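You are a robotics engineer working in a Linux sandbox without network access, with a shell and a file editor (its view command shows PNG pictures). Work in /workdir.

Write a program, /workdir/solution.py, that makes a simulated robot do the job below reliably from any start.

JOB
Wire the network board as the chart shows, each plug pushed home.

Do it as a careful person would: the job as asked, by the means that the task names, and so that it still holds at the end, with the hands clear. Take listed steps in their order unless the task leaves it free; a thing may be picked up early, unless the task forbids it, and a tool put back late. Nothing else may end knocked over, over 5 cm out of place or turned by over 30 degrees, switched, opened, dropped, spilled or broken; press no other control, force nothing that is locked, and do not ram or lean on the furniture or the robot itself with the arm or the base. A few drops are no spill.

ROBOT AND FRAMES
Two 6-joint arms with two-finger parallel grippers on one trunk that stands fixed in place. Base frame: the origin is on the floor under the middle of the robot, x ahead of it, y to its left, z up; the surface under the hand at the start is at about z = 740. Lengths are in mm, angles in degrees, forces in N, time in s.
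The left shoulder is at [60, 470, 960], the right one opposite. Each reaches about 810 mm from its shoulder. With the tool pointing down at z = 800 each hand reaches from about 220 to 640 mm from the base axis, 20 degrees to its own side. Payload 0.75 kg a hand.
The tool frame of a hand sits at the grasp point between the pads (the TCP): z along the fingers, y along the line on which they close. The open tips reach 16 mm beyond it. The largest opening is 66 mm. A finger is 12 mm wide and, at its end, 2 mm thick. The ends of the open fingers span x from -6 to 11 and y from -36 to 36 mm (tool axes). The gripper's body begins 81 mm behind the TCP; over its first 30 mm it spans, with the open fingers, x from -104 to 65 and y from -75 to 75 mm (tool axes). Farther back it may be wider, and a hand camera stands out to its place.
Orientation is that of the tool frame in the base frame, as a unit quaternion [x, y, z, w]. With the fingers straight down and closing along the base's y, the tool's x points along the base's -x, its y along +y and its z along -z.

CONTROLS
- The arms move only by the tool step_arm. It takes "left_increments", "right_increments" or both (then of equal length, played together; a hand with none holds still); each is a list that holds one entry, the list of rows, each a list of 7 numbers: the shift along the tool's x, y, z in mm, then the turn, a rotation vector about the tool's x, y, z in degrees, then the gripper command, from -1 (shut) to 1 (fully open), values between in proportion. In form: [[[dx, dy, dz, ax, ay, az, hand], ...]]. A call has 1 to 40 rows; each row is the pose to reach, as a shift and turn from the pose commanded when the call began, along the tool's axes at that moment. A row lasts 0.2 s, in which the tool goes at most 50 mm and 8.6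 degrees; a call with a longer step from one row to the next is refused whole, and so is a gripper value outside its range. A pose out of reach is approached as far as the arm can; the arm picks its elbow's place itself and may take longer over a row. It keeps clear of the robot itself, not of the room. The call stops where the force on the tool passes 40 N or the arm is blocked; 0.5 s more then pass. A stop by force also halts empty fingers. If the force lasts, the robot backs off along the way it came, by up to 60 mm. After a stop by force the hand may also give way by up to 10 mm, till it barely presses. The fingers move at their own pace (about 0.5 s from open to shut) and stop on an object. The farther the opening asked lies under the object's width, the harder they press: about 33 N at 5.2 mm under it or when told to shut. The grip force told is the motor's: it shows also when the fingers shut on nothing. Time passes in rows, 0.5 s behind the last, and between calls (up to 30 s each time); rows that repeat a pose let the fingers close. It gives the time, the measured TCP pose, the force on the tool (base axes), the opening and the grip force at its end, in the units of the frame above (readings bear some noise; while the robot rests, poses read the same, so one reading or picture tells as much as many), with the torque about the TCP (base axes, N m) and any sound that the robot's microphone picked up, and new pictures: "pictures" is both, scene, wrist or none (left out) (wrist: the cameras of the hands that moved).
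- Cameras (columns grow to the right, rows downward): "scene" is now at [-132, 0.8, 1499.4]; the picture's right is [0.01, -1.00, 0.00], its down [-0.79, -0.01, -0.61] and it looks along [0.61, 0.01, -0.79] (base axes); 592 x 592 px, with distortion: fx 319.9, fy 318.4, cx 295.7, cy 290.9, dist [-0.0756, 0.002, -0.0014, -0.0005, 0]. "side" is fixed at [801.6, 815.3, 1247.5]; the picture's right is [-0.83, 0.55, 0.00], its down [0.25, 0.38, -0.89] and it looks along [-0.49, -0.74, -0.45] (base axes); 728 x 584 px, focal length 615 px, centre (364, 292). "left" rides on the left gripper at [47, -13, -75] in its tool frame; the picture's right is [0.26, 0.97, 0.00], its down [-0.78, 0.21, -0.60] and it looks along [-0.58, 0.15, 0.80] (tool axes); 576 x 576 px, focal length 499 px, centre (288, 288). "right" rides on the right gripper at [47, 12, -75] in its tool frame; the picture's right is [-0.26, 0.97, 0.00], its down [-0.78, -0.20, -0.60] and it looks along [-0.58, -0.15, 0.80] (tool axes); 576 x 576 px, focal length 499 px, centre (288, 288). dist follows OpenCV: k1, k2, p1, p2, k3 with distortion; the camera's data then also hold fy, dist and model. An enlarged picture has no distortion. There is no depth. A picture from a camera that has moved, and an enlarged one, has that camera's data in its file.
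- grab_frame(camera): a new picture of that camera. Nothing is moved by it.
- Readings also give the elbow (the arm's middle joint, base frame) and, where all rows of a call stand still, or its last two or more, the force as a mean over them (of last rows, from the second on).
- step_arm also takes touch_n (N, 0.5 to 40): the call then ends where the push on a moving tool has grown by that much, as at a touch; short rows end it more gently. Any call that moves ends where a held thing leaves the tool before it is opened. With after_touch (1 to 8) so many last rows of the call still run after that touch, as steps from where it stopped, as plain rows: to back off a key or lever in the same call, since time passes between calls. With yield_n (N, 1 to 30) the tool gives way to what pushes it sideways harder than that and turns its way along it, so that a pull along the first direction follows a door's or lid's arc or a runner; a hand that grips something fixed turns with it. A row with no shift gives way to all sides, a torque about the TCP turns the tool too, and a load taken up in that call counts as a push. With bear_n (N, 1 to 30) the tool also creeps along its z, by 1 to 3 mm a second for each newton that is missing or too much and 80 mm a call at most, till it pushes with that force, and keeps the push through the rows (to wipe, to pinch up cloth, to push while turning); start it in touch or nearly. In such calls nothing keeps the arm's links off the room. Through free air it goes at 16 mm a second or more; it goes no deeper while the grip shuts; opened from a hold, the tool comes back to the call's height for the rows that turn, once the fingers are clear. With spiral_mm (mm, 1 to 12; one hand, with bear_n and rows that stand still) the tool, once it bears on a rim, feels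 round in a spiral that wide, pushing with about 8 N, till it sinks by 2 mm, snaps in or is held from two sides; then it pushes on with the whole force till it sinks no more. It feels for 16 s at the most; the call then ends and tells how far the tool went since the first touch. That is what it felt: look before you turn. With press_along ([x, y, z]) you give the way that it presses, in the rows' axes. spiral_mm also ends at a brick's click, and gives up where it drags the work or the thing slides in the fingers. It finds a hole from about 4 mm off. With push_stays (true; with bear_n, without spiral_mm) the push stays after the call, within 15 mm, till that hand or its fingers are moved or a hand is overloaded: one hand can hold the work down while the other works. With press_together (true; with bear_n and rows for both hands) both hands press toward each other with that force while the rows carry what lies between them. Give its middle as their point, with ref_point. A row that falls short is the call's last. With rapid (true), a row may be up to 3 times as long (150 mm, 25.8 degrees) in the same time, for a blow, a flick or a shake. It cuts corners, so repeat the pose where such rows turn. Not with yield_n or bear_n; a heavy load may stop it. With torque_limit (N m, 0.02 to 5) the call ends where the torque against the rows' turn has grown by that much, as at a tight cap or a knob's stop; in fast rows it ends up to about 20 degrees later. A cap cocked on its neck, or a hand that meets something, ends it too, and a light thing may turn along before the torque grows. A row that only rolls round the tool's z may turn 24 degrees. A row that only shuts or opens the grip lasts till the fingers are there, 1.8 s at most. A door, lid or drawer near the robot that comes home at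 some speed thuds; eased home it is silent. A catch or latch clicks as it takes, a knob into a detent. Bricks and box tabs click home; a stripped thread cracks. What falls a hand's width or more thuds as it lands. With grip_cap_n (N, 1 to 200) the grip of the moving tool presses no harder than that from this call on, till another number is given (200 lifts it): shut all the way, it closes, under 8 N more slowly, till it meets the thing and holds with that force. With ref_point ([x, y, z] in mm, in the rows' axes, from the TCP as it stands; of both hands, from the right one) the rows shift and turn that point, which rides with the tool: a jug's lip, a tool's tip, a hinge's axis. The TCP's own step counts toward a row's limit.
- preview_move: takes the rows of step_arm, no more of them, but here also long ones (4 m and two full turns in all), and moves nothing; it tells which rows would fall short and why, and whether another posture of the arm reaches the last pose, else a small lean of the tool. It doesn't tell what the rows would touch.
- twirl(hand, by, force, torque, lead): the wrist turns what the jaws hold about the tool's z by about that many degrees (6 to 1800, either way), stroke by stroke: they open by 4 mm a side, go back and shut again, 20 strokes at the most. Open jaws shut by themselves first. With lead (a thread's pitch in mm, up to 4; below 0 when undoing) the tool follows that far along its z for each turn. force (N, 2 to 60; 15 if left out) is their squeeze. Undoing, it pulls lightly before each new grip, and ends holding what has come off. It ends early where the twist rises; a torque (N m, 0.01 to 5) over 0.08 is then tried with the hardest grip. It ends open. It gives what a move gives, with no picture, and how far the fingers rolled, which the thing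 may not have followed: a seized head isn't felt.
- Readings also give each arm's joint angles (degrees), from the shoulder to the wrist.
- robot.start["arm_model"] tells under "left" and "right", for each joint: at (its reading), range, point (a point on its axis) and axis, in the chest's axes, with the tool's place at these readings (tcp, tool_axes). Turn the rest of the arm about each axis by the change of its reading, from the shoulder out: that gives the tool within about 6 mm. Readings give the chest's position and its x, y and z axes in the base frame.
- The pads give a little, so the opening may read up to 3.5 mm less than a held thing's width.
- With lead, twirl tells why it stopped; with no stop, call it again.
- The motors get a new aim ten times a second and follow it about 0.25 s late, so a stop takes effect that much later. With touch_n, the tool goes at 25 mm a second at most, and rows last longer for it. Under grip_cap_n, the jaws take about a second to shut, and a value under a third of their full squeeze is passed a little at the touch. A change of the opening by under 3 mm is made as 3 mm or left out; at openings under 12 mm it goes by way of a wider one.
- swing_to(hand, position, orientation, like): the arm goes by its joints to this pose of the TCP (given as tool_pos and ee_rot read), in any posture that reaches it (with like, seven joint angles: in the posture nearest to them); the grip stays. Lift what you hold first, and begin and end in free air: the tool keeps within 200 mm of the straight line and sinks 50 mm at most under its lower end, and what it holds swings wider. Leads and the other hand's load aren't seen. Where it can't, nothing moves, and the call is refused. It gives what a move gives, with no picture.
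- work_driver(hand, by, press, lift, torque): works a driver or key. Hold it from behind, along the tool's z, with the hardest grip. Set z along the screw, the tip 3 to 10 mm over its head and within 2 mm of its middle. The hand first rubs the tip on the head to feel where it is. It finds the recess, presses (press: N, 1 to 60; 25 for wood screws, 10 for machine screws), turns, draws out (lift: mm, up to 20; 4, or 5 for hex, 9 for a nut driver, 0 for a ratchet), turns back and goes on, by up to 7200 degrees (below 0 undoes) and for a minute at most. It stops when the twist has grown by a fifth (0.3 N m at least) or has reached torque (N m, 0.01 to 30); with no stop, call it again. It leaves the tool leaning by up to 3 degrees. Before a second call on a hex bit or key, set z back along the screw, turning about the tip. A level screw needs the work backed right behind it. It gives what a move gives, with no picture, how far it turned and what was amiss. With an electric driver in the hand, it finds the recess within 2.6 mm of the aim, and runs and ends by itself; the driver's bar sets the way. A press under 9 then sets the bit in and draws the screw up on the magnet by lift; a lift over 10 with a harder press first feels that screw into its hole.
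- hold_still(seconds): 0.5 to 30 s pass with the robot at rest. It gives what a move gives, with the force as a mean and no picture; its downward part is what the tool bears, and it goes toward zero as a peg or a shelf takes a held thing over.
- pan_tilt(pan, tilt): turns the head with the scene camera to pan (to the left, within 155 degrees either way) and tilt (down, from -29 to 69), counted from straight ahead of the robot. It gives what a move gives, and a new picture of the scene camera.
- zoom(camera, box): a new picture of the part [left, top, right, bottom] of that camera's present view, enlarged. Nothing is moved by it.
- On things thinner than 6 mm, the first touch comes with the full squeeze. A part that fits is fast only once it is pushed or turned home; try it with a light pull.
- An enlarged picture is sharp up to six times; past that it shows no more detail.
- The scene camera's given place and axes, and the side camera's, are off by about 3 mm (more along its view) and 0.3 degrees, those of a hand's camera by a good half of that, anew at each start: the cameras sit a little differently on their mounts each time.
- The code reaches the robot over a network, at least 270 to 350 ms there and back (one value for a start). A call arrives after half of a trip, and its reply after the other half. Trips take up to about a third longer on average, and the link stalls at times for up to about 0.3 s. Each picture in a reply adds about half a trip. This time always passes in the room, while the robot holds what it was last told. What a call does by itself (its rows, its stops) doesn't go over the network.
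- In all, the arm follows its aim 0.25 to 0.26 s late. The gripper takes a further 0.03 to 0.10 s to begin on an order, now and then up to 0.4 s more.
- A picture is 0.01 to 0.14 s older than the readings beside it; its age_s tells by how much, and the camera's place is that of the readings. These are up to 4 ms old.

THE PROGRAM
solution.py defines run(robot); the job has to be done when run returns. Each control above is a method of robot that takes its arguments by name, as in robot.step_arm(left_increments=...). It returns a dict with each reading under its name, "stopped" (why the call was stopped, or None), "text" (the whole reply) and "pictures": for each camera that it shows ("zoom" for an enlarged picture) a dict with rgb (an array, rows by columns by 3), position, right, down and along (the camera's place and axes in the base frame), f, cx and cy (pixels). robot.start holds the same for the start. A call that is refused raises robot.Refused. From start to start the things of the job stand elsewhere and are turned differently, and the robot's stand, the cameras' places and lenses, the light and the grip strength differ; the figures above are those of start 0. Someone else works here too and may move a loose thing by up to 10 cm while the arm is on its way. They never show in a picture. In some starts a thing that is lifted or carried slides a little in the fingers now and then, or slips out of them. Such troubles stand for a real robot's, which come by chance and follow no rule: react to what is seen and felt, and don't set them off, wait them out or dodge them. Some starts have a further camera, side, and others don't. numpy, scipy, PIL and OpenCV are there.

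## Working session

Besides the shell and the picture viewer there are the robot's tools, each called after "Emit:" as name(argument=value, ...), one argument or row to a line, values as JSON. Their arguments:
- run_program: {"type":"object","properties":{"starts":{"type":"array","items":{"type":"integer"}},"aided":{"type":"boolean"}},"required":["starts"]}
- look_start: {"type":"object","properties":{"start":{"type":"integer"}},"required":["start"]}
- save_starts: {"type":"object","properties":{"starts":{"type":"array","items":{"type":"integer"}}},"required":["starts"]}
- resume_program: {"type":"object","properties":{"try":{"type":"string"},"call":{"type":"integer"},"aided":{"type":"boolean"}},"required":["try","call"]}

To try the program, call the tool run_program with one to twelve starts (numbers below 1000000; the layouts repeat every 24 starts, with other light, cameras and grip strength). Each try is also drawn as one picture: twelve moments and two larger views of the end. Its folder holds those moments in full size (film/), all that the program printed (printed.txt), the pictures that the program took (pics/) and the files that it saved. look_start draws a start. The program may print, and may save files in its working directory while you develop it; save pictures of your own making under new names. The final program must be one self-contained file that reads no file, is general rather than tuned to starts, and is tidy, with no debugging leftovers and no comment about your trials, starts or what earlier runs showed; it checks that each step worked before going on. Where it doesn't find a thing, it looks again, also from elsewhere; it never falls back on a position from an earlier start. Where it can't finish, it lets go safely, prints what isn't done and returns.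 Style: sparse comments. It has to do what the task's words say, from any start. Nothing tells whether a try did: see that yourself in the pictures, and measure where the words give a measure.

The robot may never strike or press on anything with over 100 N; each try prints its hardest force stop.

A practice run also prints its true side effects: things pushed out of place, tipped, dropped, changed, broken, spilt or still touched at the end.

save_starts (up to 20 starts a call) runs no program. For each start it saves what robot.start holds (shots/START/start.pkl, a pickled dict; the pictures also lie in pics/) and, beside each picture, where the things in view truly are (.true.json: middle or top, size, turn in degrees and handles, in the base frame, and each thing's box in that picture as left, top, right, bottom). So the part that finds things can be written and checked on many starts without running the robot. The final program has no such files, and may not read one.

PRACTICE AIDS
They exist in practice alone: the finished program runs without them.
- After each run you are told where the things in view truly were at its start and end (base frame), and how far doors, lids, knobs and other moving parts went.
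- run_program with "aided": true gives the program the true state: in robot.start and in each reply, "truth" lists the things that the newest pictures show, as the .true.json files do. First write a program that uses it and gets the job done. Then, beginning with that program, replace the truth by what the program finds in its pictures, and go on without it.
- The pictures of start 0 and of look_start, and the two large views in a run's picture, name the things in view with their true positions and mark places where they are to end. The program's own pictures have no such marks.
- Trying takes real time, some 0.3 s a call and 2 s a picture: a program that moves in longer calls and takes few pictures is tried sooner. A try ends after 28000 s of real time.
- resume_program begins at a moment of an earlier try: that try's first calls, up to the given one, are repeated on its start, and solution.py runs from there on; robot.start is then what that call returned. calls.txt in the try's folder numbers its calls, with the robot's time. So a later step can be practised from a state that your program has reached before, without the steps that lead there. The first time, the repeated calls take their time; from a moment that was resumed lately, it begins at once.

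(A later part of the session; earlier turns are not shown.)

```bash
cd /workdir && cat src/e_skills.py
```

```text
# ---------------------------------------------------------------- handling plugs

WIGGLE = np.r_[np.sin(np.arange(1, 17) * np.pi / 4), 0, 0]


def park(arm):
    rest = shift(320, 430 * arm.outward, 1000) @ aim(0, 0)
    lift(arm, TABLE_Z + 125)
    if norm(untwist(inverse(rest) @ arm.pose)) > 30:
        arm.travel(rest, pace=45)


def touch_down(arm, tool):
    """Goes down to the pose, or till the hand touches something; tells whether it did."""
    try:
        arm.glide(tool, pace=3, touch_n=5)
    except Setback:
        return True
    return False


def settle(arm, tool, within, tries=3):
    for _ in range(tries):
        arm.glide(tool, pace=5)
        if norm(arm.pose[:3, 3] - tool[:3, 3]) < within or arm.read("force")[2] > 10:
            break


def locate(views, shape, guess, reach, spread, rolls=(0,), yaws=(0,), tilts=(0,)):
    """Fits a plug to hand pictures, starting within reach (pixels) of the guess in the last of them."""
    view, middle = views[-1], shift(-shape.body / 2)
    field, fits = gradients(view, 2), []
    for roll, tilt in product(rolls, tilts):
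        def place(x):
            return guess @ middle @ twist(x) @ turn(y=tilt) @ turn(x=roll) @ inverse(middle)

        starts = []
        for yaw in yaws:
            in_camera = inverse(view.pose) @ place([0, 0, 0, 0, 0, yaw])
            score, moved = slide(view, field, shape.edges(view, in_camera), in_camera, reach)
            move = np.r_[moved / view.focal * (in_camera @ middle)[2, 3], 0] @ view.pose[:3, :3].T @ guess[:3, :3]
            starts.append((score, [*move, 0, 0, yaw]))
        fits.append(Fit(views, shape.edges, place, spread, max(starts)[1], (8, 6, 4, 3, 3), noise=2.5))
    best = max(fits, key=Fit.merit)
    note('locate', cams=[v.pose for v in views], plug=best.pose, guess=guess, net=shape is NETWORK)  #D
    log('  locate', [round(f.support(), 2) for f in fits], [round(best.support(k), 2) for k in range(3)], len(best.hit), ypr(inverse(guess) @ best.pose))  #D
    return best


class Load:
    """A plug in an arm's fingers; `held` is its pose in the tool frame."""

    def __init__(self, arm, shape, pose):
        self.arm, self.shape, self.held = arm, shape, inverse(arm.pose) @ pose
        arm.load = self

    @property
    def pose(self):
        return self.arm.pose @ self.held

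    @property
    def pitch(self):
        return np.degrees(np.arctan2(self.held[2, 0], -self.held[0, 0]))

    @property
    def upright(self):
        """Whether the fingers hold it across the side that lies level in the socket."""
        return self.shape is POWER or 12.9 < self.arm.read("opening") < 14.8

    @property
    def rolls(self):
        """The turns about its own axis that agree with the fingers' opening."""
        if self.shape is POWER or self.arm.read("opening") < 14.8:
            return [90 if self.upright else 0]
        sides = self.shape.width, self.shape.height
        off_corner = np.degrees(np.arccos(min(1, (self.arm.read("opening") + PAD_GIVE) / norm(sides))))
        return [0, 90] + [way * (heading(sides) + off) for way in (1, -1) for off in (off_corner, -off_corner)]

    def tool(self, pose):
        return pose @ inverse(self.held)

    def offset(self, socket):
        return (inverse(socket) @ self.pose)[:3, 3]

    def feel(self):
        widest = self.shape.width if self.shape is POWER else norm((self.shape.width, self.shape.height))
        if not self.shape.width - 1.4 < self.arm.read("opening") + PAD_GIVE < widest + 1:
            raise Setback("the fingers do not hold the plug's body")

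    def square(self):
        """Closing fingers centre the plug between them and turn it parallel to their pads."""
        middle = shift(-self.shape.body / 2)
        x, _, z = (self.held @ middle)[:3, 3]
        self.held = shift(x, 0, z) @ inverse(aim(0, self.pitch)) @ inverse(middle)

    def check(self, view):
        """Measures how the plug sits, allowing for a slip, and masks it in the view; tells whether it shows."""
        self.feel()
        loose = 0.3 if len(self.rolls) == 1 else 8
        fit = locate([view], self.shape, self.pose, 6, [1, 0.3, 1, loose, 1, 0.3], self.rolls)
        slipped = locate([view], self.shape, self.pose, 30, [4, 0.3, 4, loose, 10, 0.3], self.rolls)
        if slipped.support() > fit.support() + 0.1:
            fit = slipped
        if fit.support() > 0.35:
            self.held = inverse(self.arm.pose) @ unroll(fit.pose, self.pose)[0]
        for _, outline in self.shape.hulls(view, inverse(view.pose) @ fit.pose):
            view.hide(outline)
        return fit.support() > 0.35


def unroll(pose, like):
    """A plug's pose turned about its axis to lie like another, and the roll that this takes away."""
    roll = heading((inverse(like) @ pose)[1:3, 1])
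    return pose @ turn(x=-roll), roll


def spot(view, shape, guess, rolls):
    """Finds a plug near the guess; a twisted cable may hold it tilted."""
    fit = locate([view], shape, guess, 60, [10, 10, 4, 10, 4, 12], rolls, (-12, 0, 12))
    if fit.support() < 0.7:
        fits = [locate([view], shape, guess @ turn(z=yaw), 80, [12, 12, 5, 10, 8, 12], rolls, (-9, 0, 9), (-12, 0, 15, 30))
                for yaw in (-27, 0, 27)]
        wide = max(fits, key=Fit.merit)
        log('wide', fit.support(), wide.support(), ypr(fit.pose), ypr(wide.pose))  #D
        if wide.support() > fit.support() + 0.12:
            return wide
    return fit


def grasp(arm, shape, pose, pitch, lean, opening=PICK_OPENING, behind=0, depth=None):
    """Finds the plug with the hand's camera and shuts the fingers on its body, or so far behind; gives its pose."""
    def over(back, up, ease=0):
        return level(pose, shape) @ turn(x=lean) @ shift(-back, 0, up) @ hold(shape, pitch - ease, depth=depth)

    rolls = range(0, 180, 30) if shape is NETWORK else [0]
    arm.set_grip(PICK_OPENING + 8)
    approach = [over(20, up) for up in (100, 70) if can_reach(arm, over(20, up))]
    views = [arm.travel(*approach[:1], over(20, 40), look=True, rest=1)]
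    fit = spot(views[0], shape, pose, rolls)
    if fit.support() < 0.4:
        raise Missing("the plug is not where it was seen")
    pose, _ = unroll(fit.pose, level(fit.pose, shape))
    if clearance(over(behind, 2), opening, arm.rig.board) < 0 and not depth:
        raise Setback("there is no room for the hand at the plug")
    arm.set_grip(PICK_OPENING)
    views.append(arm.glide(over(2, 15), look=True, rest=1))
    fit = locate(views, shape, pose, 12, [3, 3, 4, 10, 6, 4], rolls, tilts=(-8, 0, 8))
    backward = locate(views, shape, fit.pose @ shift(-shape.body) @ turn(z=180), 6, [3, 3, 4, 10, 5, 4])
    if fit.support() < max(0.42, backward.support()):
        raise Missing("the plug does not lie as it was seen")
    pose, tilt = fit.pose, -np.degrees(np.arcsin(fit.pose[2, 0]))
    if abs(tilt) > 6 and not behind and can_reach(arm, over(0, 0, tilt)):
        if clearance(over(0, 0, tilt), opening, arm.rig.board) > 2:
            pitch -= tilt
            arm.glide(over(0, 15))
    if opening < PICK_OPENING:
        arm.set_grip(opening)
        settle(arm, over(behind, 12), 0.7)
    settle(arm, over(behind, -2 * (behind > 0)), 1.0)
    arm.jaws(0, rest=4)
    arm.taken_at = None if depth else arm.pose
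    log('shut', arm.read('opening'), ypr(inverse(over(behind, 0)) @ arm.pose), ypr(pose))  #D
    return pose


def take_hold(arm, shape, pose):
    load = Load(arm, shape, pose)
    load.square()
    load.feel()
    return load


def pick(arm, shape, *grip):
    load = take_hold(arm, shape, grasp(arm, shape, *grip))
    load.check(arm.glide(load.tool(load.pose @ shift(z=50)), pace=12, afresh=True, look=True, rest=1))
    return load


def lift(arm, height):
    if arm.pose[2, 3] < height - 10:
        arm.rise(height - arm.pose[2, 3])


def put_down(arm, tool):
    """Carries what the hand holds to this pose and lets go of it."""
    lift(arm, TABLE_Z + 90)
    arm.travel(shift(z=75) @ tool, shift(z=14) @ tool, pace=25)
    settle(arm, shift(z=2) @ tool, 2.0, 2)
    arm.jaws(PICK_OPENING)
    arm.rise(60)


def take_cable(arm, tool):
    arm.set_grip(PICK_OPENING)
    arm.travel(shift(z=100) @ tool, shift(z=15) @ tool)
    touch_down(arm, shift(z=-12) @ tool)
    arm.jaws(0, rest=4)
    arm.taken_at = arm.pose
    lift_cable(arm)


def lift_cable(arm):
    arm.rise(30)
    log('cable', arm.read('opening'))  #D
    if arm.read("opening") < 1:
        raise Setback("the fingers missed the cable")


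def regrip(load, pitch, way):
    """The other hand takes a network plug by its nose, turns it upright and hands it back."""
    arm, helper, shape = load.arm, load.arm.other, load.shape
    meeting = shift(345, 40 * arm.outward, 880) @ turn(z=-110 * arm.outward)
    by_nose = shift(18) @ aim(180, 90) @ shift(-3)
    lift(arm, TABLE_Z + 100)
    load.check(arm.travel(load.tool(meeting), pace=25, look=True, rest=1))
    pose, loose = load.pose, 1 if len(load.rolls) == 1 else 10
    helper.set_grip(PICK_OPENING + 8)
    views = [helper.travel(pose @ shift(90, 0, 30) @ by_nose, pose @ shift(35) @ by_nose, look=True, rest=1)]
    pose, _ = unroll(locate(views, shape, pose, 50, [5, 5, 5, loose, 2, 1.5], load.rolls).pose, pose)
    helper.set_grip(PICK_OPENING)
    views.append(helper.glide(pose @ shift(12) @ by_nose, look=True, rest=1))
    fit = locate(views, shape, pose, 12, [3, 3, 3, loose, 1, 1], load.rolls)
    if fit.support() < 0.35:
        raise Setback("the other hand does not see the plug")
    pose, rolled = unroll(fit.pose, pose)
    roll = 90 * (way if abs(rolled) < 15 else np.sign(rolled)) - rolled
    by_nose = turn(x=(rolled + 45) % 90 - 45) @ by_nose
    log('rolled', rolled, roll, load.rolls)  #D
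    if loose > 1:
        helper.glide(pose @ shift(14) @ by_nose)
    settle(helper, pose @ by_nose, 1.0)
    between = pose @ inverse(load.pose)
    helper.jaws(0, rest=4)
    log('nose', helper.read('opening'), ypr(inverse(pose @ by_nose) @ helper.pose), arm.joints, helper.joints)  #D
    if helper.read("opening") < 4:
        raise Setback("the other hand missed the plug's nose")
    in_helper = inverse(helper.pose) @ between @ load.pose
    arm.jaws(PICK_OPENING + 8)
    steps = np.linspace(0, 1, 13)[1:]
    path = [helper.joints]
    for share in (1 - np.cos(np.pi * steps)) / 2:
        path.append(helper.solve(pose @ turn(x=roll * share) @ inverse(in_helper), path[-1]))
    helper.follow(path[1:])
    pose = inverse(between) @ helper.pose @ in_helper @ turn(x=-roll)
    by_body = hold(shape, pitch, depth=10)
    for _ in range(2):
        arm.set_grip(PICK_OPENING + 8)
        views = [arm.glide(pose @ shift(-4, 0, 16) @ by_body, look=True, rest=1)]
        pose = locate(views, shape, pose, 30, [3, 3, 3, 2 + loose / 2, 3, 3], [90]).pose @ turn(x=-90)
        views.append(arm.glide(pose @ by_body, look=True, rest=1))
        pose = locate(views, shape, pose, 8, [2, 2, 2, 2, 2, 2], [90]).pose @ turn(x=-90)
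        settle(arm, pose @ by_body, 1.2, 2)
        arm.jaws(0, rest=4)
        log('regrip', arm.read('opening'), ypr(inverse(pose @ by_body) @ arm.pose), helper.joints)  #D
        if arm.read("opening") > 10:
            break
    helper.jaws(PICK_OPENING)
    load = take_hold(arm, shape, pose)
    helper.glide(helper.pose @ shift(z=-70), pace=20, afresh=True)
    park(helper)
    return load


class Press:
    """Presses by commanding each soft joint beyond where it stands, as far as its share of the force asks."""

    def __init__(self, arm, point):
        self.arm, self.joints = arm, arm.joints
        _, axes, points = arm.chain(self.joints)
        self.levers = np.cross(axes, point - points) / 1000

    def command(self, force, joints=None):
        joints = self.joints if joints is None else joints
        return self.arm.chain(joints - self.arm.offsets + np.clip(GIVE * (self.levers @ force), -7, 7))[0]


def brace(arm, socket, pusher):
    """Sets the shut fingertips on a box, ready to hold the board against the pushing hand."""
    tool = brace_pose(arm, socket, pusher)
    if tool is None:
        raise Setback("there is no place to hold the board")
    arm.set_grip(0)
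    arm.travel(shift(z=70) @ tool, shift(z=10) @ tool)
    if not touch_down(arm, shift(z=-25) @ tool):
        raise Setback("the box to lean on is not felt")
    log('brace', (arm.pose - tool)[:3, 3], carry(inverse(arm.rig.board), tool[:3, 3]), arm.joints)  #D
    return Press(arm, (arm.pose @ FINGERTIP)[:3, 3])


def line_up(load, socket):
    """Brings the plug's nose into the socket's mouth; gives the socket's pose as this hand sees it.
    The hand only ever advances, since each reversal of a joint costs accuracy."""
    arm, rig = load.arm, load.arm.rig
    target, looks = push_pose(arm, rig.board, socket), [(30, 20, 24), (11, 0, 24), (5, 0, 0)]
    for _ in range(3):
        for gap, rise, reach in looks:
            view = arm.glide(load.tool(target @ shift(-load.shape.nose - gap, 0, rise)), afresh=gap > 20, look=True, rest=1)
            if not load.check(view) and gap < 20:
                raise Setback("the plug is not seen in the fingers")
            if clearance(load.tool(target), load.shape.height, rig.board) < 0.5:
                raise Setback("the plug has slipped too far in the fingers")
            before = inverse(target) @ load.pose  #D
            fit = rig.sight_board(arm, view, reach)
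            target = push_pose(arm, fit.pose if max(fit.support(), fit.support(socket)) > 0.35 else rig.board, socket)
            log('board', fit.support(), fit.support(socket), (fit.part == socket).sum(), ypr(before), ypr(inverse(target) @ load.pose))  #D
            note('ins', cam=arm.pose @ arm.mount, plug=load.pose @ turn(x=90), board=fit.pose, net=load.shape is NETWORK)  #D
            if gap < 20 and fit.support(socket) < 0.4:
                raise Setback("the socket is not seen")
        for _ in range(4):
            arm.glide(load.tool(target @ shift(load.offset(target)[0] + 3)))
            log('creep', load.offset(target), arm.read('force'))  #D
        if norm(load.offset(target)[1:]) < 1.8:
            break
        looks[0] = (22, 0, 0)
    return target


def push_home(load, target, holder):
    """Pushes harder and harder, against the other hand's pull, and wiggles the plug till it snaps in.
    Tells whether the plug has entered the socket."""
    arm, rig, axis, snaps = load.arm, load.arm.rig, target[:3, 0], load.arm.rig.snaps
    pusher, trim, entered = Press(arm, target[:3, 3]), np.zeros(3), False

    def press(rows):
        nose, commands = target @ shift(load.offset(target)[0] + 5), {arm: [], holder.arm: []}
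        for push, sway in rows:
            tool = load.tool(nose @ turn(*np.multiply((4, 0, 2), sway * (push > 10))) @ shift(-5))
            force = axis * push + (trim + (0, 0, 3.5 * sway)) * min(1, push / 10)
            commands[arm].append(pusher.command(force, arm.solve(tool, pusher.joints)))
            commands[holder.arm].append(holder.command((0, 0, -26) - axis * 0.5 * push))
        rig.play(commands)

    try:
        holder.arm.send([holder.command((0, 0, -force)) for force in (6, 12, 18, 24)])
        for push in (4, 8, 12, 14, 16, 18, 20, 22, 24, 26, 28, 31, 34, 37):
            press([(push, sway) for sway in WIGGLE[8 * (push < 10):]])
            (depth, *aside), felt = load.offset(target), arm.read("force")
            log('push', push, ypr(inverse(target) @ load.pose), felt.round(), trim.round(), (holder.arm.pose - holder.arm.chain(holder.joints)[0])[:3, 3].round(1), holder.arm.read('force').round())  #D
            if push <= 18:
                entered = depth > 2 - load.shape.nose and norm(aside) < 2.2
                trim = np.clip(trim + 0.3 * (felt - axis * (felt @ axis)), -5, 5)
            if rig.snaps > snaps or depth > 11 or (push >= 18 and not entered):
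                break
        press([(push * share, 0) for share in (1, 1, 0.75, 0.5, 0.25, 0)])
        holder.arm.send([holder.command((0, 0, -force)) for force in (16, 8, 0)])
    except Setback as stop:
        print(f"the push was cut short: {stop}")
    rig.cover[12:, 12:] += np.diag([9, 9, 0.5])
    return entered or rig.snaps > snaps


def insert(load, socket):
    """Pushes the held plug into the socket and lets go of it there."""
    arm, helper, rig = load.arm, load.arm.other, load.arm.rig
    lift(arm, TABLE_Z + 90)
    for reach in (24, 60):
        target = push_pose(arm, rig.board, socket)
        view = arm.travel(load.tool(target @ shift(-70, 0, 45)), pace=25, look=True, rest=1)
        load.check(view)
        fit = rig.sight_board(arm, view, reach)
        log('first sight', fit.support())  #D
        holder = brace(helper, socket, load.tool(target))
        target = line_up(load, socket)
        if push_home(load, target, holder):
            return leave_socket(arm)
        arm.glide(shift(*-35 * target[:3, 0]) @ arm.pose, pace=4, afresh=True)
        helper.rise(30)
    raise Setback("the plug does not enter the socket")


def push_again(arm, shape, socket, pitch):
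    """Takes hold of a plug that sticks in its socket and pushes it on."""
    target = push_pose(arm, arm.rig.board, socket)
    holder = brace(arm.other, socket, target @ hold(shape, pitch))
    load = take_hold(arm, shape, grasp(arm, shape, target @ shift(-4), pitch, unroll(target, arm.rig.board)[1], depth=8))
    push_home(load, rigid(target[:3, :3], load.pose[:3, 3]) @ shift(3), holder)
    leave_socket(arm)


def leave_socket(arm):
    arm.jaws(PICK_OPENING)
    arm.glide(shift(-15, 0, 40) @ arm.pose, afresh=True)
    arm.other.rise(30)
```

```bash
cd /workdir && cat src/g_job.py
```

```text
# ---------------------------------------------------------------- the job

SOCKET_NAMES = ("modem 9 V", "modem LAN", "router WAN", "router 12 V", "router LAN 1", "router LAN 2",
                "battery 9 V", "battery 12 V", "battery 5 V", "drive LAN", "drive 5 V", "hub LAN")
# The wiring chart: each lead's colour with its left and right socket, and a rank that keeps loose leads uncovered.
WIRES = {("black", 3, 7): 0, ("green", 5, 11): 12, ("yellow", 4, 9): 12, ("blue", 1, 2): 40,
         ("black", 0, 6): 66, ("black", 8, 10): 80}
HEAD_ANGLES = ((0, 52), (0, 52), (5, 56), (-5, 47))
Step = namedtuple("Step", "cost wire name plug action")


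def rightful_socket(plug, lead, left, right):
    """The socket for this plug with which the lead does not cross itself."""
    apart = lead[-1].middle - lead[0].middle
    ahead = lead[0].pose[:3, 0] + lead[-1].pose[:3, 0] if abs(apart[1]) < 150 else (1, 0, 0)
    return left if (np.cross(ahead, apart)[2] < 0) == (plug is lead[0]) else right


def resting_place(chart, arm, grip, taker, yaw, tether):
    """The tool's pose for laying a plug down clear of the leads, heading about yaw, well within the taker's reach."""
    board = arm.rig.board
    poses = np.array([shift(x, y, TABLE_Z + 7) @ turn(z=yaw + more)
                      for x in range(260, 480, 12) for y in range(-330, 331, 15) for more in (-40, -20, 0, 20, 40)])
    at, ahead = poses[:, :3, 3], poses[:, :3, 0]
    room = ndimage.distance_transform_edt((chart.clutter < 0.5) & (chart.seen > 0.5)).astype(np.float32)
    room = np.min([on_map(room, at - back * ahead) for back in (-5, 12, 30)], 0)
    cost = (6 * ramp(room, 35, 5) + 8 * ramp(taker.spare(poses @ hold(POWER, 30)), 120, -120)
            + np.abs(wrap(heading(ahead.T) - yaw)) / 30 + 2 * ramp(carry(inverse(board), at)[:, 0], -130, -70))
    near_edge = ramp((at - 100 * ahead)[:, 0], 280, 180) + ramp(at[:, 0], 310, 260)
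    if tether is None:
        cost += 3 * near_edge
    else:
        cost += near_edge + 30 * ramp(norm(at - tether.middle), CABLE_LENGTH - 90, CABLE_LENGTH + 60)
    tools = (poses @ grip)[np.argsort(cost)]
    for tool in tools[arm.spare(tools) > 15][:300]:
        if (clearance(tool, PICK_OPENING, board) > 8 and can_reach(arm, tool, shift(z=75) @ tool)
                and abs(arm.posture(tool)[4]) > STRAIGHT + 3):
            log('rest at', ypr(tool @ inverse(grip)))  #D
            return tool
    raise Setback("there is no place to lay the plug down")


class Job:
    def __init__(self, robot):
        self.rig = Rig(robot)
        self.place = self.chart = self.wire = None
        self.leads, self.refuted, self.seated = [], [], {}
        self.entered, self.snapped, self.caught, self.ready = set(), set(), set(), set()
        self.tries = Counter()

    def calibrate(self, arm):
        """Learns the camera's mount and the joints' offsets from three looks at the board."""
        rig, sound = self.rig, []
        arm.set_grip(66)
        for x, y, z, yaw, pitch in ((-100, 200, 110, 0, 25), (-100, 270, 110, -30, 25), (-70, 130, 80, 5, 35)):
            tool = rig.board @ shift(x, y * arm.outward, z) @ aim(yaw * arm.outward, pitch)
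            if can_reach(arm, tool):
                arm.travel(tool, look=True, rest=1)
                if sound or arm.find_mount():
                    sound.append(rig.sight_board(arm, arm.view(rig.now["pictures"][arm.side]), 80).support() > 0.45)
        log('calibrate', arm.side, sound, arm.offsets, rig.state[12:])  #D
        park(arm)
        if sum(sound) < 2:
            raise Setback(f"the {arm.side} hand's camera does not see the board")
        self.ready.add(arm)

    def track_board(self, views):
        place, support = find_board(views, *([] if self.place is None else [self.place]))
        log('board seen', place, support, self.rig.state[12:])  #D
        if support < 0.4:
            raise Setback("the board is not seen")
        if self.place is None:
            self.rig.state[12:] = self.place = place
        elif (np.abs(place - self.place) > (3, 3, 0.5)).any():
            self.rig.state[12:] += place - self.place
            self.rig.cover[12:, 12:] += np.diag([9, 9, 0.3])
            self.place = place

    def hand_views(self):
        """Looks with the hands' cameras at the strip of table that the robot hides from its head."""
        views = []
        for arm in self.rig.arms:
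            arm.set_grip(66)
            for y in (480, 310, 140):
                tool = shift(290, y * arm.outward, 920) @ aim(-105 * arm.outward, -10)
                if can_reach(arm, tool):
                    views.append(arm.travel(tool, look=True, rest=1))
            park(arm)
        return views

    def survey(self, attempt=0):
        """Finds the board, checks the seated plugs and pairs up the loose ones; later attempts look from elsewhere."""
        rig = self.rig
        views = scene_views(rig, *HEAD_ANGLES[attempt % len(HEAD_ANGLES)])
        self.track_board(views)
        for arm in rig.arms:
            if arm not in self.ready:
                self.calibrate(arm)
        for view in views:
            view.pose = shift(*rig.state[12:14] - self.place[:2]) @ view.pose
        close = self.hand_views() if attempt else []
        for view in views + close:
            for pose, blocks in ((shift(5), PLATE), (rig.board, BOARD_BLOCKS), (rig.board @ shift(25), BASKET)):
                hide_blocks(view, pose, blocks)
        self.chart = chart = Chart(views, close)
        ends = [Plug(colour, socket_pose(rig.board, socket), socket=socket)
                for colour, *sockets in WIRES for socket in sockets if socket in self.entered]
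        self.seated = {plug.socket: plug for plug in ends if chart.shows_cable(plug)}
        leads = []
        for colour in chart.layers:
            wires = [self.ends(wire) for wire in WIRES if wire[0] == colour]
            finished, begun = [ends for ends in wires if len(ends) == 2], [ends[0] for ends in wires if len(ends) == 1]
            if len(finished) < len(wires):
                leads += find_leads(chart, colour, len(wires) - len(finished), finished, begun, self.leads, self.refuted)
        self.leads = leads
        debug_survey(self)  #D

    def ends(self, wire):
        return [self.seated[socket] for socket in wire[1:] if socket in self.seated]

    def open_wires(self):
        return [wire for wire in WIRES if not set(wire[1:]) <= self.snapped & set(self.seated)]

    def take(self, plug, arm, pitch, lean):
        crowded = self.chart.crowding(plug.pose @ shift(-13), plug.shape.height / 2 + 5) > 0.12
        opening = PICK_OPENING if not crowded else 15 if plug.shape is POWER else 23
        return pick(arm, plug.shape, self.chart.true_pose(plug), pitch, lean, opening)

    def plug_in(self, plug, socket, arm, pitches, pitch, lean, way):
        load = self.take(plug, arm, pitch, lean)
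        for _ in range(2):
            if plug.shape is NETWORK and not (load.upright and min(pitches) - 4 < load.pitch < max(pitches) + 4):
                load = regrip(load, pitches[0], way)
        if not load.upright:
            raise Setback("the plug could not be turned upright")
        self.push(socket, partial(insert, load, socket))
        plug.pose = socket_pose(self.rig.board, socket)

    def push(self, socket, action):
        """Runs an action that leaves a plug in the socket, and notes whether it was heard to snap home."""
        snaps = self.rig.snaps
        self.snapped.discard(socket)
        try:
            action()
            self.entered.add(socket)
        except Missing:
            self.entered.discard(socket)
            raise
        finally:
            if self.rig.snaps > snaps:
                self.snapped.add(socket)
                self.entered.add(socket)

    def tow(self, plug, arm, pitch, lean, taker, tether, behind):
        """Moves a plug, held by its body or just behind it, to where the arm that is to push it in can take it."""
        yaw = np.clip(plug.yaw, -70, 70) if taker is arm else 75 * taker.outward
        grip = shift(-behind) @ hold(plug.shape, pitch)
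        tool = resting_place(self.chart, arm, shift(z=plug.shape.height / 2 - 7) @ grip, taker, yaw, tether)
        if behind:
            grasp(arm, plug.shape, self.chart.true_pose(plug), pitch, lean, 13, behind)
            lift_cable(arm)
        else:
            self.take(plug, arm, pitch, lean)
        put_down(arm, tool)
        plug.pose = tool @ inverse(grip)

    def drag(self, course, taker, tether):
        """Draws a plug that cannot be gripped into the open by its cable; the course begins at that plug."""
        for index in range(2, len(course) - 15):
            yaw = heading(course[index - 1] - course[index + 1])
            pose = shift(*course[index], TABLE_Z + 7) @ turn(z=yaw)
            if on_map(self.chart.clutter * self.chart.seen, course[index]) < 0.5 or self.chart.crowding(pose, 9) > 0.05:
                continue
            for arm, flip, pitch in product((taker, taker.other), (0, 180), (10, 30)):
                grip = aim(flip, pitch) @ inverse(FINGERTIP)
                tool = pose @ shift(z=-7) @ grip
                if clearance(tool, PICK_OPENING, self.rig.board) > 8 and can_reach(arm, tool, shift(z=100) @ tool):
                    ahead = min(25 + index * Trace.STEP, 90)
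                    goal = resting_place(self.chart, arm, shift(-ahead, 0, -4) @ grip, taker,
                                         yaw - np.clip(yaw - np.clip(yaw, -70, 70), -90, 90), tether)
                    take_cable(arm, tool)
                    return put_down(arm, goal)
        raise Setback("the cable offers no free place to grip")

    def let_go(self):
        """Empties both hands, laying down a plug that is held, and takes them out of the way."""
        for arm in sorted(self.rig.arms, key=lambda arm: arm.load is not None):
            load, arm.load = arm.load, None
            if arm.holding and arm.pose[2, 3] > TABLE_Z + 30 and (load or arm.taken_at is not None):
                if load:
                    arm.glide(load.tool(load.pose @ shift(-20)), afresh=True)
                    grip = hold(load.shape, np.clip(load.pitch, -30, 45))
                    tool = resting_place(self.chart, arm, grip, arm, 0, next(iter(self.ends(self.wire)), None))
                else:
                    tool, arm.taken_at = shift(z=3) @ arm.taken_at, None
                put_down(arm, tool)
            if arm.grip == -1:
                arm.jaws(PICK_OPENING)
            if hands_apart(arm.pose, arm.other.pose) < 60:
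                arm.glide(arm.pose @ shift(z=-60), pace=15, afresh=True)
            arm.taken_at = None
            park(arm)

    def moves(self, plug, socket, mate, tether):
        """The ways (cost, name, action) to bring this plug nearer to its socket."""
        pushers, moves = find_pushers(self.rig, socket), []
        if not pushers:
            return []
        taker = next(iter(pushers))
        crowd = 20 * self.chart.crowding(plug.pose @ shift(-13), plug.shape.height / 2 + 6)
        for arm, pitches in pushers.items():
            for cost, *grip in grips(arm, plug.shape, plug.pose, pitches if plug.shape is POWER else REGRIP_PITCHES)[:1]:
                moves.append((crowd + cost / 4 + (arm is not taker), f"plug in {arm.side}",
                              partial(self.plug_in, plug, socket, arm, pitches, *grip, 1 if socket > mate else -1)))
        detour = 6 if moves else 0
        if plug.shape is NETWORK and tether is None and abs(SOCKET_Y[socket]) > abs(SOCKET_Y[mate]) and moves:
            return []  # the inner end goes first, or the cable would not reach to where the hands meet
        behind = plug.shape.tail - 10
        by_cable = 6 + 5 * self.chart.crowding(plug.pose @ shift(-plug.shape.tail), 7)
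        for arm, (name, back, dear) in product(self.rig.arms, (("tow", 0, detour + crowd), ("pull", behind, by_cable))):
            for cost, *grip in grips(arm, plug.shape, plug.pose @ shift(-back), TOW_PITCHES)[:1]:
                moves.append((dear + cost / 4, name, partial(self.tow, plug, arm, *grip, taker, tether, back)))
        return moves + [(-6 if socket in self.caught else 9, "drag", partial(self.drag, plug.cable, taker, tether))]

    def steps(self, wire):
        """All that could be done next for this wire."""
        colour, left, right = wire
        ends = self.ends(wire)
        rank = -8 if ends or wire == self.wire else WIRES[wire]
        for end in ends:
            for arm, pitches in find_pushers(self.rig, end.socket).items() if end.socket not in self.snapped else ():
                action = partial(push_again, arm, end.shape, end.socket, pitches[0])
                yield Step(rank - 6, wire, (end.socket, f"push {arm.side}"), None, partial(self.push, end.socket, action))
        tether = ends[0] if ends else None
        leads = [lead for lead in self.leads if lead[0].colour == colour]
        if len(ends) == 2 or (not ends and any(lead[0].socket is not None for lead in leads)):
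            return
        leads = [lead for lead in leads if tether in (None, lead[0])]
        farthest = max((plug.middle[0] for lead in leads for plug in lead), default=0)
        for lead in leads:
            above = [other for other in WIRES if rank >= 0 and self.chart.lies_under(lead[0], other[0])]
            base = max([rank + 2 * bool(above)] + [WIRES[other] + 8 for other in above if other in self.open_wires()])
            base += (farthest - max(plug.middle[0] for plug in lead)) / (30 if rank <= 0 else 60)
            for plug, socket in product(lead, (left, right)):
                if plug is tether or socket in self.seated:
                    continue
                order = 0 if tether else 3 * (socket == left) + 7 * (socket != rightful_socket(plug, lead, left, right))
                for cost, name, action in self.moves(plug, socket, left + right - socket, tether):
                    yield Step(base + order + cost, wire, (socket, name), plug, action)
            if lead == [tether]:
                socket = left + right - tether.socket
                for taker in list(find_pushers(self.rig, socket))[:1]:
                    yield Step(rank + 6, wire, (socket, "drag"), None, partial(self.drag, tether.cable[::-1], taker, tether))
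        yield Step(rank + (16 if any(len(lead) == 2 for lead in leads) else 3), wire, (left, "look"), None, None)

    def work(self):
        """Surveys the table and takes the cheapest step, over and over; what has been tried grows dearer."""
        attempt = 0
        for _ in range(70):
            step = None
            try:
                self.let_go()
                self.survey(attempt)
                steps = [step for wire in self.open_wires() for step in self.steps(wire)]
                if not steps:
                    return
                step = min(steps, key=lambda step: step.cost + 3.5 * self.tries[step.name])
                log('=====', *step.name, step.cost, self.tries[step.name], step.plug and ypr(step.plug.pose)[[0, 1, 3]].round(), step.action and [getattr(a, 'side', a) for a in step.action.args if isinstance(a, (int, Arm))])  #D
                self.wire = step.wire
                self.tries[step.name] += 1
                attempt = 0 if step.action else self.tries[step.name]
                if step.action:
                    self.caught.discard(step.name[0])
                    step.action()
                if attempt != 1:
                    self.refuted = []
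            except Setback as setback:
                print(f"trying again: {setback}")
                if step is None:
                    attempt += 1
                elif isinstance(setback, Snag):
                    self.caught.add(step.name[0])
                elif isinstance(setback, Missing) and step.plug:
                    self.refuted.append(step.plug)
                log('SETBACK', setback)  #D
                self.tries['all'] += 1  #D
                if self.tries['all'] > 9 or REC.t > 3300: return  #D


def run(robot):
    job = Job(robot)
    job.work()
    try:
        job.let_go()
    except Setback as setback:
        print(f"the hands could not be cleared: {setback}")
    for colour, left, right in job.open_wires():
        print(f"not done: the {colour} lead from {SOCKET_NAMES[left]} to {SOCKET_NAMES[right]}")
    print(f"{len(job.snapped & set(job.seated))} of {len(SOCKET_NAMES)} plugs are home")
```

```bash
cd /workdir && cat src/f_survey.py
```

```text
# ---------------------------------------------------------------- looking over the table

CABLE_LENGTH = 440
MAP_CORNER, MAP_SIZE = np.array([100, -650]), (620, 1300)  # the top view has one pixel to the millimetre
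MAP_POINTS = np.dstack([np.indices(MAP_SIZE).transpose(1, 2, 0) + MAP_CORNER, np.full(MAP_SIZE, TABLE_Z + 6)])
WORKING_AREA = (np.abs(MAP_POINTS[..., :2]) < (580, 520)).all(2)


def mirrored(side):
    return np.float32(side + [(x, -y) for x, y in side[::-1]])


# How the plugs look in the top view, round the middle of the body.
POWER_OUTLINE = mirrored([(20, 2.5), (13, 3), (12, 7), (-12, 7), (-13, 5.5), (-25, 3.2), (-70, 2.8)])
NETWORK_OUTLINE = mirrored([(15, 5), (12, 9.5), (-12, 9.5), (-15, 5.2), (-25, 3.5), (-70, 3.2)])


def scene_views(rig, pan, tilt):
    """Enlarged pictures of the head's camera that together show the table before the robot."""
    scene = View(rig.call("pan_tilt", pan=pan, tilt=tilt)["pictures"]["scene"])
    corners = [(x, y, z) for x, z in ((205, TABLE_Z), (670, TABLE_Z + 40)) for y in (-590, 590)]
    pixels = scene.project(corners)
    (left, top), (right, bottom) = np.clip([pixels.min(0), pixels.max(0)], 0, len(scene.rgb) - 1).astype(int).tolist()
    side = bottom - top
    lefts = np.linspace(left, right - side, int(np.ceil((right - left) / (side - 12)))).astype(int).tolist()
    return [View(rig.call("zoom", camera="scene", box=[x, top, x + side, bottom])["pictures"]["zoom"]) for x in lefts]


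def fit_board(views, place):
    fit = Fit(views, lambda *_: BOARD, lambda x: board_pose(place + x), [30, 30, 10], None, (12, 8, 6, 4, 3, 3))
    return place + fit.x, fit.support()


def find_board(views, *guesses):
    """Tries the board's edges at every place and heading; gives the best (x, y, heading) and its support."""
    edges = BOARD.only(slice(None, None, 3))
    spots = np.array([(x, y, 0) for x in range(360, 680, 7) for y in range(-200, 201, 7)])
    scores = {yaw: np.zeros(len(spots)) for yaw in range(-18, 19, 2)}
    for view in views:
        field = np.ascontiguousarray(gradients(view, 4).transpose(1, 2, 0))
        for yaw, score in scores.items():
            _, normal = edges.seen(view, inverse(view.pose) @ board_pose((510, 0, yaw)))
            (a, b), either = normal.T, edges.sign == 0
            weights = np.stack([edges.sign * a, edges.sign * b, either * (a * a - b * b), either * 2 * a * b], 1)
            for point, weight in zip(carry(board_pose((0, 0, yaw)), edges.points), weights):
                score += sample(field, view.project(spots + point)) @ weight
    best = sorted(scores, key=lambda yaw: -scores[yaw].max())[:3]
    places = [*guesses, *(np.r_[spots[scores[yaw].argmax(), :2], yaw] for yaw in best)]
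    return max((fit_board(views, place) for place in places), key=lambda fit: fit[1])


def top_view(views):
    """The table's colours, each from the view that has the spot nearest its middle, and whether any view shows it."""
    colours, best = np.ones(MAP_POINTS.shape, np.float32), np.zeros(MAP_SIZE, np.float32)
    for view in views:
        pixels = view.project(MAP_POINTS)
        inside = sample(cv2.distanceTransform(np.uint8(view.free), cv2.DIST_L1, 3), pixels)
        if inside.any():
            rgb = sample(view.rgb, pixels)
            colours[inside > best] = rgb[inside > best] / np.percentile(rgb[inside > 0], 65, axis=0)
            best = np.maximum(best, inside)
    return colours, best > 0


def ramp(values, low, high):
    return np.clip((values - low) / (high - low), 0, 1)


def patch(xs, ys):
    return np.array([(x, y, 0) for x in xs for y in ys], float)


def on_map(layer, points):
    return sample(layer, (np.asarray(points)[..., :2] - MAP_CORNER)[..., ::-1])


def stroke(course, width):
    """A layer of the top view that marks a course."""
    pixels = np.int32(np.rint(np.asarray(course) - MAP_CORNER))[:, ::-1]
    return cv2.polylines(np.zeros(MAP_SIZE, np.float32), [np.ascontiguousarray(pixels)], False, 1, width)


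def hide_blocks(view, pose, blocks):
    for block in blocks:
        corners = carry(pose, [(x, y, z) for x in block[:, 0] for y in block[:, 1] for z in block[:, 2]])
        outline = cv2.convexHull(np.float32(view.project(np.maximum(corners, (100, -900, TABLE_Z)))))
        view.hide(outline[:, 0])


class Chart:
    """A top view of the table: how much each spot looks like a lead of each colour, and which spots are seen."""

    def __init__(self, head_views, hand_views=()):
        self.eye = head_views[0].pose[:3, 3]
        (colours, shown), (close, shown_close) = top_view(head_views), top_view(hand_views)
        taken = shown_close & (cv2.erode(np.uint8(shown), np.ones((81, 1))) == 0) & (MAP_POINTS[..., 0] < 300)
        colours[taken], shown = close[taken], shown | taken
        self.colours = colours  #D
        table = cv2.resize(cv2.medianBlur(np.uint8(np.minimum(160 * colours[::4, ::4], 255)), 25), MAP_SIZE[::-1])
        dim = np.uint8(~shown | (colours.max(2) < 0.42))
        self.seen = np.float32(shown & (cv2.dilate(cv2.erode(dim, np.ones((25, 25))), np.ones((29, 29))) == 0))
        red, green, blue = ratio = ((160 * colours + 4) / (np.float32(table) + 4)).transpose(2, 0, 1)
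        scale = ratio.max(0) + 0.15
        self.layers = {"blue": ramp(np.minimum(blue - red, 2 * (blue - green)) / scale, 0.2, 0.4),
                       "yellow": ramp((np.minimum(red, green) - blue) / scale, 0.25, 0.45),
                       "green": ramp((green - np.maximum(red, blue)) / scale, 0.08, 0.18)}
        coloured = cv2.dilate(np.max(list(self.layers.values()), 0), np.ones((3, 3)))
        self.layers["black"] = ramp(ratio.max(0), 0.65, 0.42) * ramp((red - blue) / scale, 0.25, 0.1) * (1 - coloured)
        for layer in self.layers.values():
            layer *= self.seen
        self.clutter = np.maximum(coloured, self.layers["black"] * (1 - cv2.dilate(coloured, np.ones((15, 15)))))
        self.open = cv2.erode(self.seen, np.ones((71, 71)))

    def covered(self, colour):
        """Where a lead of this colour could lie without showing."""
        others = [layer for name, layer in self.layers.items() if name not in (colour, "black")]
        return cv2.dilate(np.max(others + [1 - self.seen], 0), np.ones((3, 3)))

    def apparent(self, point):
        """Where a point above the table shows in the top view."""
        return (self.eye + (point - self.eye) * (MAP_POINTS[0, 0, 2] - self.eye[2]) / (point[2] - self.eye[2]))[:2]

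    def true_pose(self, plug):
        """A network plug is found by its lit top, which shows beyond where the plug lies."""
        top = plug.middle + (0, 0, 5 * (plug.shape is NETWORK))
        return shift(*top[:2] - self.apparent(top)) @ plug.pose

    def lies_under(self, plug, colour):
        """Whether a network lead of this colour crosses over the plug's cable."""
        course = np.linspace(plug.cable[:-1], plug.cable[1:], 8, endpoint=False).reshape(-1, 2)
        return colour != "black" and (on_map(self.layers[colour] - self.layers[plug.colour], course) > 0.5).sum() > 3

    def shows_cable(self, plug):
        """Whether the cable behind this plug shows, as far as it is not covered."""
        layer = cv2.dilate(np.maximum(self.layers[plug.colour], self.covered(plug.colour)), np.ones((11, 11)))
        return np.mean([on_map(layer, self.apparent(carry(plug.pose, (-back, 0, -2)))) for back in range(32, 52, 3)]) > 0.5

    def crowding(self, pose, inner):
        """How much lies where fingers would come down, on both sides of a thing that reaches out to inner."""
        sides = np.outer((1, -1), np.arange(inner, inner + 9, 2)).ravel()
        return on_map(self.clutter, carry(pose, patch(range(-9, 10, 3), sides))).mean()


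class Plug:
    """One end of a lead: loose on the table, or seated in a socket. `cable` is its cable's course in the top view."""

    def __init__(self, colour, pose, likeness=1.0, socket=None):
        self.colour, self.pose, self.likeness, self.socket = colour, pose, likeness, socket
        self.shape = POWER if colour == "black" else NETWORK
        self.cable = np.zeros((0, 2))

    @property
    def middle(self):
        return carry(self.pose, (-self.shape.body / 2, 0, 0))

    @property
    def yaw(self):
        return heading(self.pose[:3, 0])

    def matches(self, other):
        return norm(self.middle - other.middle) < 10 and abs(wrap(self.yaw - other.yaw)) < 25


def find_plugs(chart, colour, refuted):
    """What looks like a loose plug of this colour and has not proved to be none, likeliest first."""
    shape, outline = (POWER, POWER_OUTLINE) if colour == "black" else (NETWORK, NETWORK_OUTLINE)
    filled = cv2.morphologyEx(chart.layers[colour], cv2.MORPH_CLOSE, np.ones((3, 3)))
    spots = np.argwhere((cv2.blur(filled, (11, 11)) > 0.68) & WORKING_AREA) + MAP_CORNER
    maybe = np.maximum(filled, 0.4 * chart.covered(colour))
    points = patch(range(-46, 33, 2), range(-16, 17, 2))
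    depth = np.array([cv2.pointPolygonTest(outline, point[:2].tolist(), True) for point in points])
    points, depth = points[depth > -8], depth[depth > -8]
    weights = np.clip(depth / 2, -0.6, 1) / np.clip(depth / 2, 0, 1).sum()
    yaws = np.arange(0, 360, 5)
    lopsided = weights[:, None] * (1 + 0.6 * np.outer(np.sign(points[:, 1]) * (depth < 0), (1, -1)))  # for a neighbour
    scores = np.array([(on_map(maybe, spots[:, None] + carry(turn(z=yaw), points)[:, :2]) @ lopsided).max(1) for yaw in yaws])
    for plug in refuted:
        scores[np.ix_(abs(wrap(yaws - plug.yaw)) < 40, norm(spots - plug.middle[:2]) < 10)] = 0
    plugs = []
    while scores.size and scores.max() > 0.42:
        way, spot = np.unravel_index(scores.argmax(), scores.shape)
        pose = shift(*spots[spot], TABLE_Z + shape.height / 2) @ turn(z=yaws[way]) @ shift(shape.body / 2)
        runs_on = max(on_map(filled, carry(pose @ turn(z=yaw), patch(range(12, 40, 2), [side]))).mean()
                      for yaw in range(-30, 31, 6) for side in (-3, 0, 3))
        plugs.append(Plug(colour, pose, scores.max() - 0.25 * runs_on ** 2))
        scores[:, cKDTree(carry(pose, patch(range(-36, -3, 4), [0]))[:, :2]).query(spots)[0] < 9] = 0
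    return sorted((plug for plug in plugs if plug.likeness > 0.35), key=lambda plug: -plug.likeness)


class Trace:
    """A beam search along everything that may be the cable behind a plug, favouring smooth courses."""
    STEP = 8

    def __init__(self, chart, plug, ridge, length=1.2 * CABLE_LENGTH):
        self.start, self.yaw = self.origin(chart, plug), plug.yaw
        states = np.array([[*self.start, plug.yaw + 180, 0, 0, 0]])  # x, y, heading, bend, cost, parent
        self.steps = [states]
        for _ in range(int(length / self.STEP)):
            parent = np.arange(len(states)).repeat(9)
            x, y, yaw, bent, cost, _ = states[parent].T
            bend = 0.7 * bent + np.tile([-26, -15, -8, -3, 0, 3, 8, 15, 26], len(states))
            step = self.STEP * np.stack([np.cos(np.radians(yaw + bend)), np.sin(np.radians(yaw + bend))], 1)
            at = np.stack([x, y], 1) + step
            cost += 1.5 * (2 - on_map(ridge, at) - on_map(ridge, at - step / 2)) + (bend / 45) ** 2 + ((bend - bent) / 20) ** 2
            states = np.c_[at, yaw + bend, bend, cost, parent][np.argsort(cost)]
            hidden = on_map(chart.seen, states) < 0.5
            states = np.r_[self.thin(states[~hidden], (2.5, 2.5, 8))[:400], self.thin(states[hidden], (9, 9, 25))[:700]]
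            self.steps.append(states)

    @staticmethod
    def origin(chart, plug):
        return chart.apparent(carry(plug.pose, (-plug.shape.tail, 0, 0)))

    @staticmethod
    def thin(states, cell):
        return states[np.sort(np.unique(np.rint(states[:, :3] / cell) @ (1e6, 1e3, 1), return_index=True)[1])]

    def best(self, ending):
        """The cost and course of the best cable of about the right length; ending(states) rates where it ends."""
        costs = [states[:, 4] + ending(states) + ((count * self.STEP - CABLE_LENGTH) / 18) ** 2
                 for count, states in enumerate(self.steps)]
        last = int(np.argmin([cost.min() for cost in costs]))
        index, course = costs[last].argmin(), []
        for states in self.steps[last::-1]:
            course.append(states[index, :2])
            index = int(states[index, 5])
        return costs[last].min(), np.array(course[::-1])

    def arrival(self, states):
        return (norm(states[:, :2] - self.start) / 6) ** 2 + (wrap(states[:, 2] - self.yaw) / 25) ** 2


def shared_steps(course, other):
    """For how many steps two courses run together, beyond what a crossing accounts for."""
    between = np.r_[other, (other[1:] + other[:-1]) / 2]
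    return max(0, (cKDTree(between).query(course)[0] < 3.5).sum() - 3) if len(course) and len(other) else 0


def best_choice(options, count, needed):
    """The cheapest set of at most count options (cost, plugs, course) that share no plug and hold the needed ones."""
    best = 1e3 * len(needed), []
    for index, option in enumerate(options if count else []):
        cost, plugs, course = option
        rest = [(other_cost + 2 * shared_steps(course, other_course), others, other_course)
                for other_cost, others, other_course in options[index + 1:] if count > 1 and not set(others) & set(plugs)]
        more, chosen = best_choice(rest, count - 1, needed - set(plugs))
        if cost + more < best[0]:
            best = cost + more, [option] + chosen
    return best


def rate_leads(chart, plugs, ridge, earlier):
    """Every plug alone and every pair as (cost, plugs, course); the earlier leads weigh in."""
    traces = {plug: Trace(chart, plug, ridge) for plug in plugs}
    known = {plug: index for plug in plugs for index, lead in enumerate(earlier) if any(map(plug.matches, lead))}
    for index, plug in enumerate(plugs):
        untraced = 66 if plug.shape is POWER else 45
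        in_the_open = chart.open * (30 - 25 * cv2.dilate(chart.covered(plug.colour), np.ones((31, 31))))
        cost, plug.cable = traces[plug].best(partial(on_map, in_the_open))
        yield np.clip(cost, 12, 30) - 60 * plug.likeness, [plug], plug.cable
        for other in [other for other in plugs[index + 1:] if other.socket is None]:
            cost, course = traces[plug].best(traces[other].arrival)
            along, beside, _ = carry(inverse(plug.pose), other.pose[:3, 3])
            twins = abs(along) < 10 and abs(beside) < 52 and abs(wrap(plug.yaw - other.yaw)) < 18
            memory = 0 if {plug, other} - set(known) else -8 if known[plug] == known[other] else 25
            yield (min(cost, untraced) - 60 * (plug.likeness + other.likeness) - 6 * twins + memory,
                   [plug, other], course if cost < untraced else course[:0])


def find_leads(chart, colour, count, finished, seated, earlier, refuted):
    """Up to count unfinished leads of a colour, each as its one or two known plugs, a seated one first.
    The finished leads, then the clearest, claim their cable before the others are traced."""
    out_of_sight = ndimage.distance_transform_edt(1 - chart.seen) * np.where(MAP_POINTS[..., 0] < 300, 1, 4)
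    unseen = (0.88 - 0.25 * chart.seen) * chart.covered(colour) * ramp(out_of_sight, 200, 30)
    ridge = np.float32(np.maximum(ramp(cv2.GaussianBlur(chart.layers[colour], (0, 0), 1.5), 0, 0.85), unseen))
    ends = seated + [plug for lead in finished for plug in lead]
    for plug in ends:
        ridge -= 4 * stroke([chart.apparent(plug.middle)] * 2, 26)
    loose = [plug for plug in find_plugs(chart, colour, refuted)
             if all(norm(plug.middle[:2] - Trace.origin(chart, end)) > 16 for end in ends)]
    plugs, leads = seated + loose[:2 * count + 2], []

    def claim(course):
        ridge[...] *= 1 - 0.45 * stroke(course, 6) * chart.seen
        for plug in plugs:
            if plug.likeness < 0.65 and (norm(course - plug.middle[:2]) < 8).any():
                plug.likeness -= 0.25

    for one, other in finished:
        claim(Trace(chart, one, ridge).best(Trace(chart, other, ridge, 0).arrival)[1])
    while len(leads) < count:
        options = [option for option in rate_leads(chart, plugs, ridge, earlier) if option[0] < 0]
        chosen = best_choice(sorted(options, key=lambda option: option[0]), count - len(leads), set(seated) & set(plugs))[1]
        if not chosen:
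            break
        _, lead, course = chosen[0]
        lead[0].cost = _ + 60 * sum(p.likeness for p in lead)  #D
        plugs = [plug for plug in plugs if plug not in lead]
        leads.append(lead)
        if len(course):
            lead[-1].cable, lead[0].cable = course[::-1], course
            claim(course)
    return leads
```

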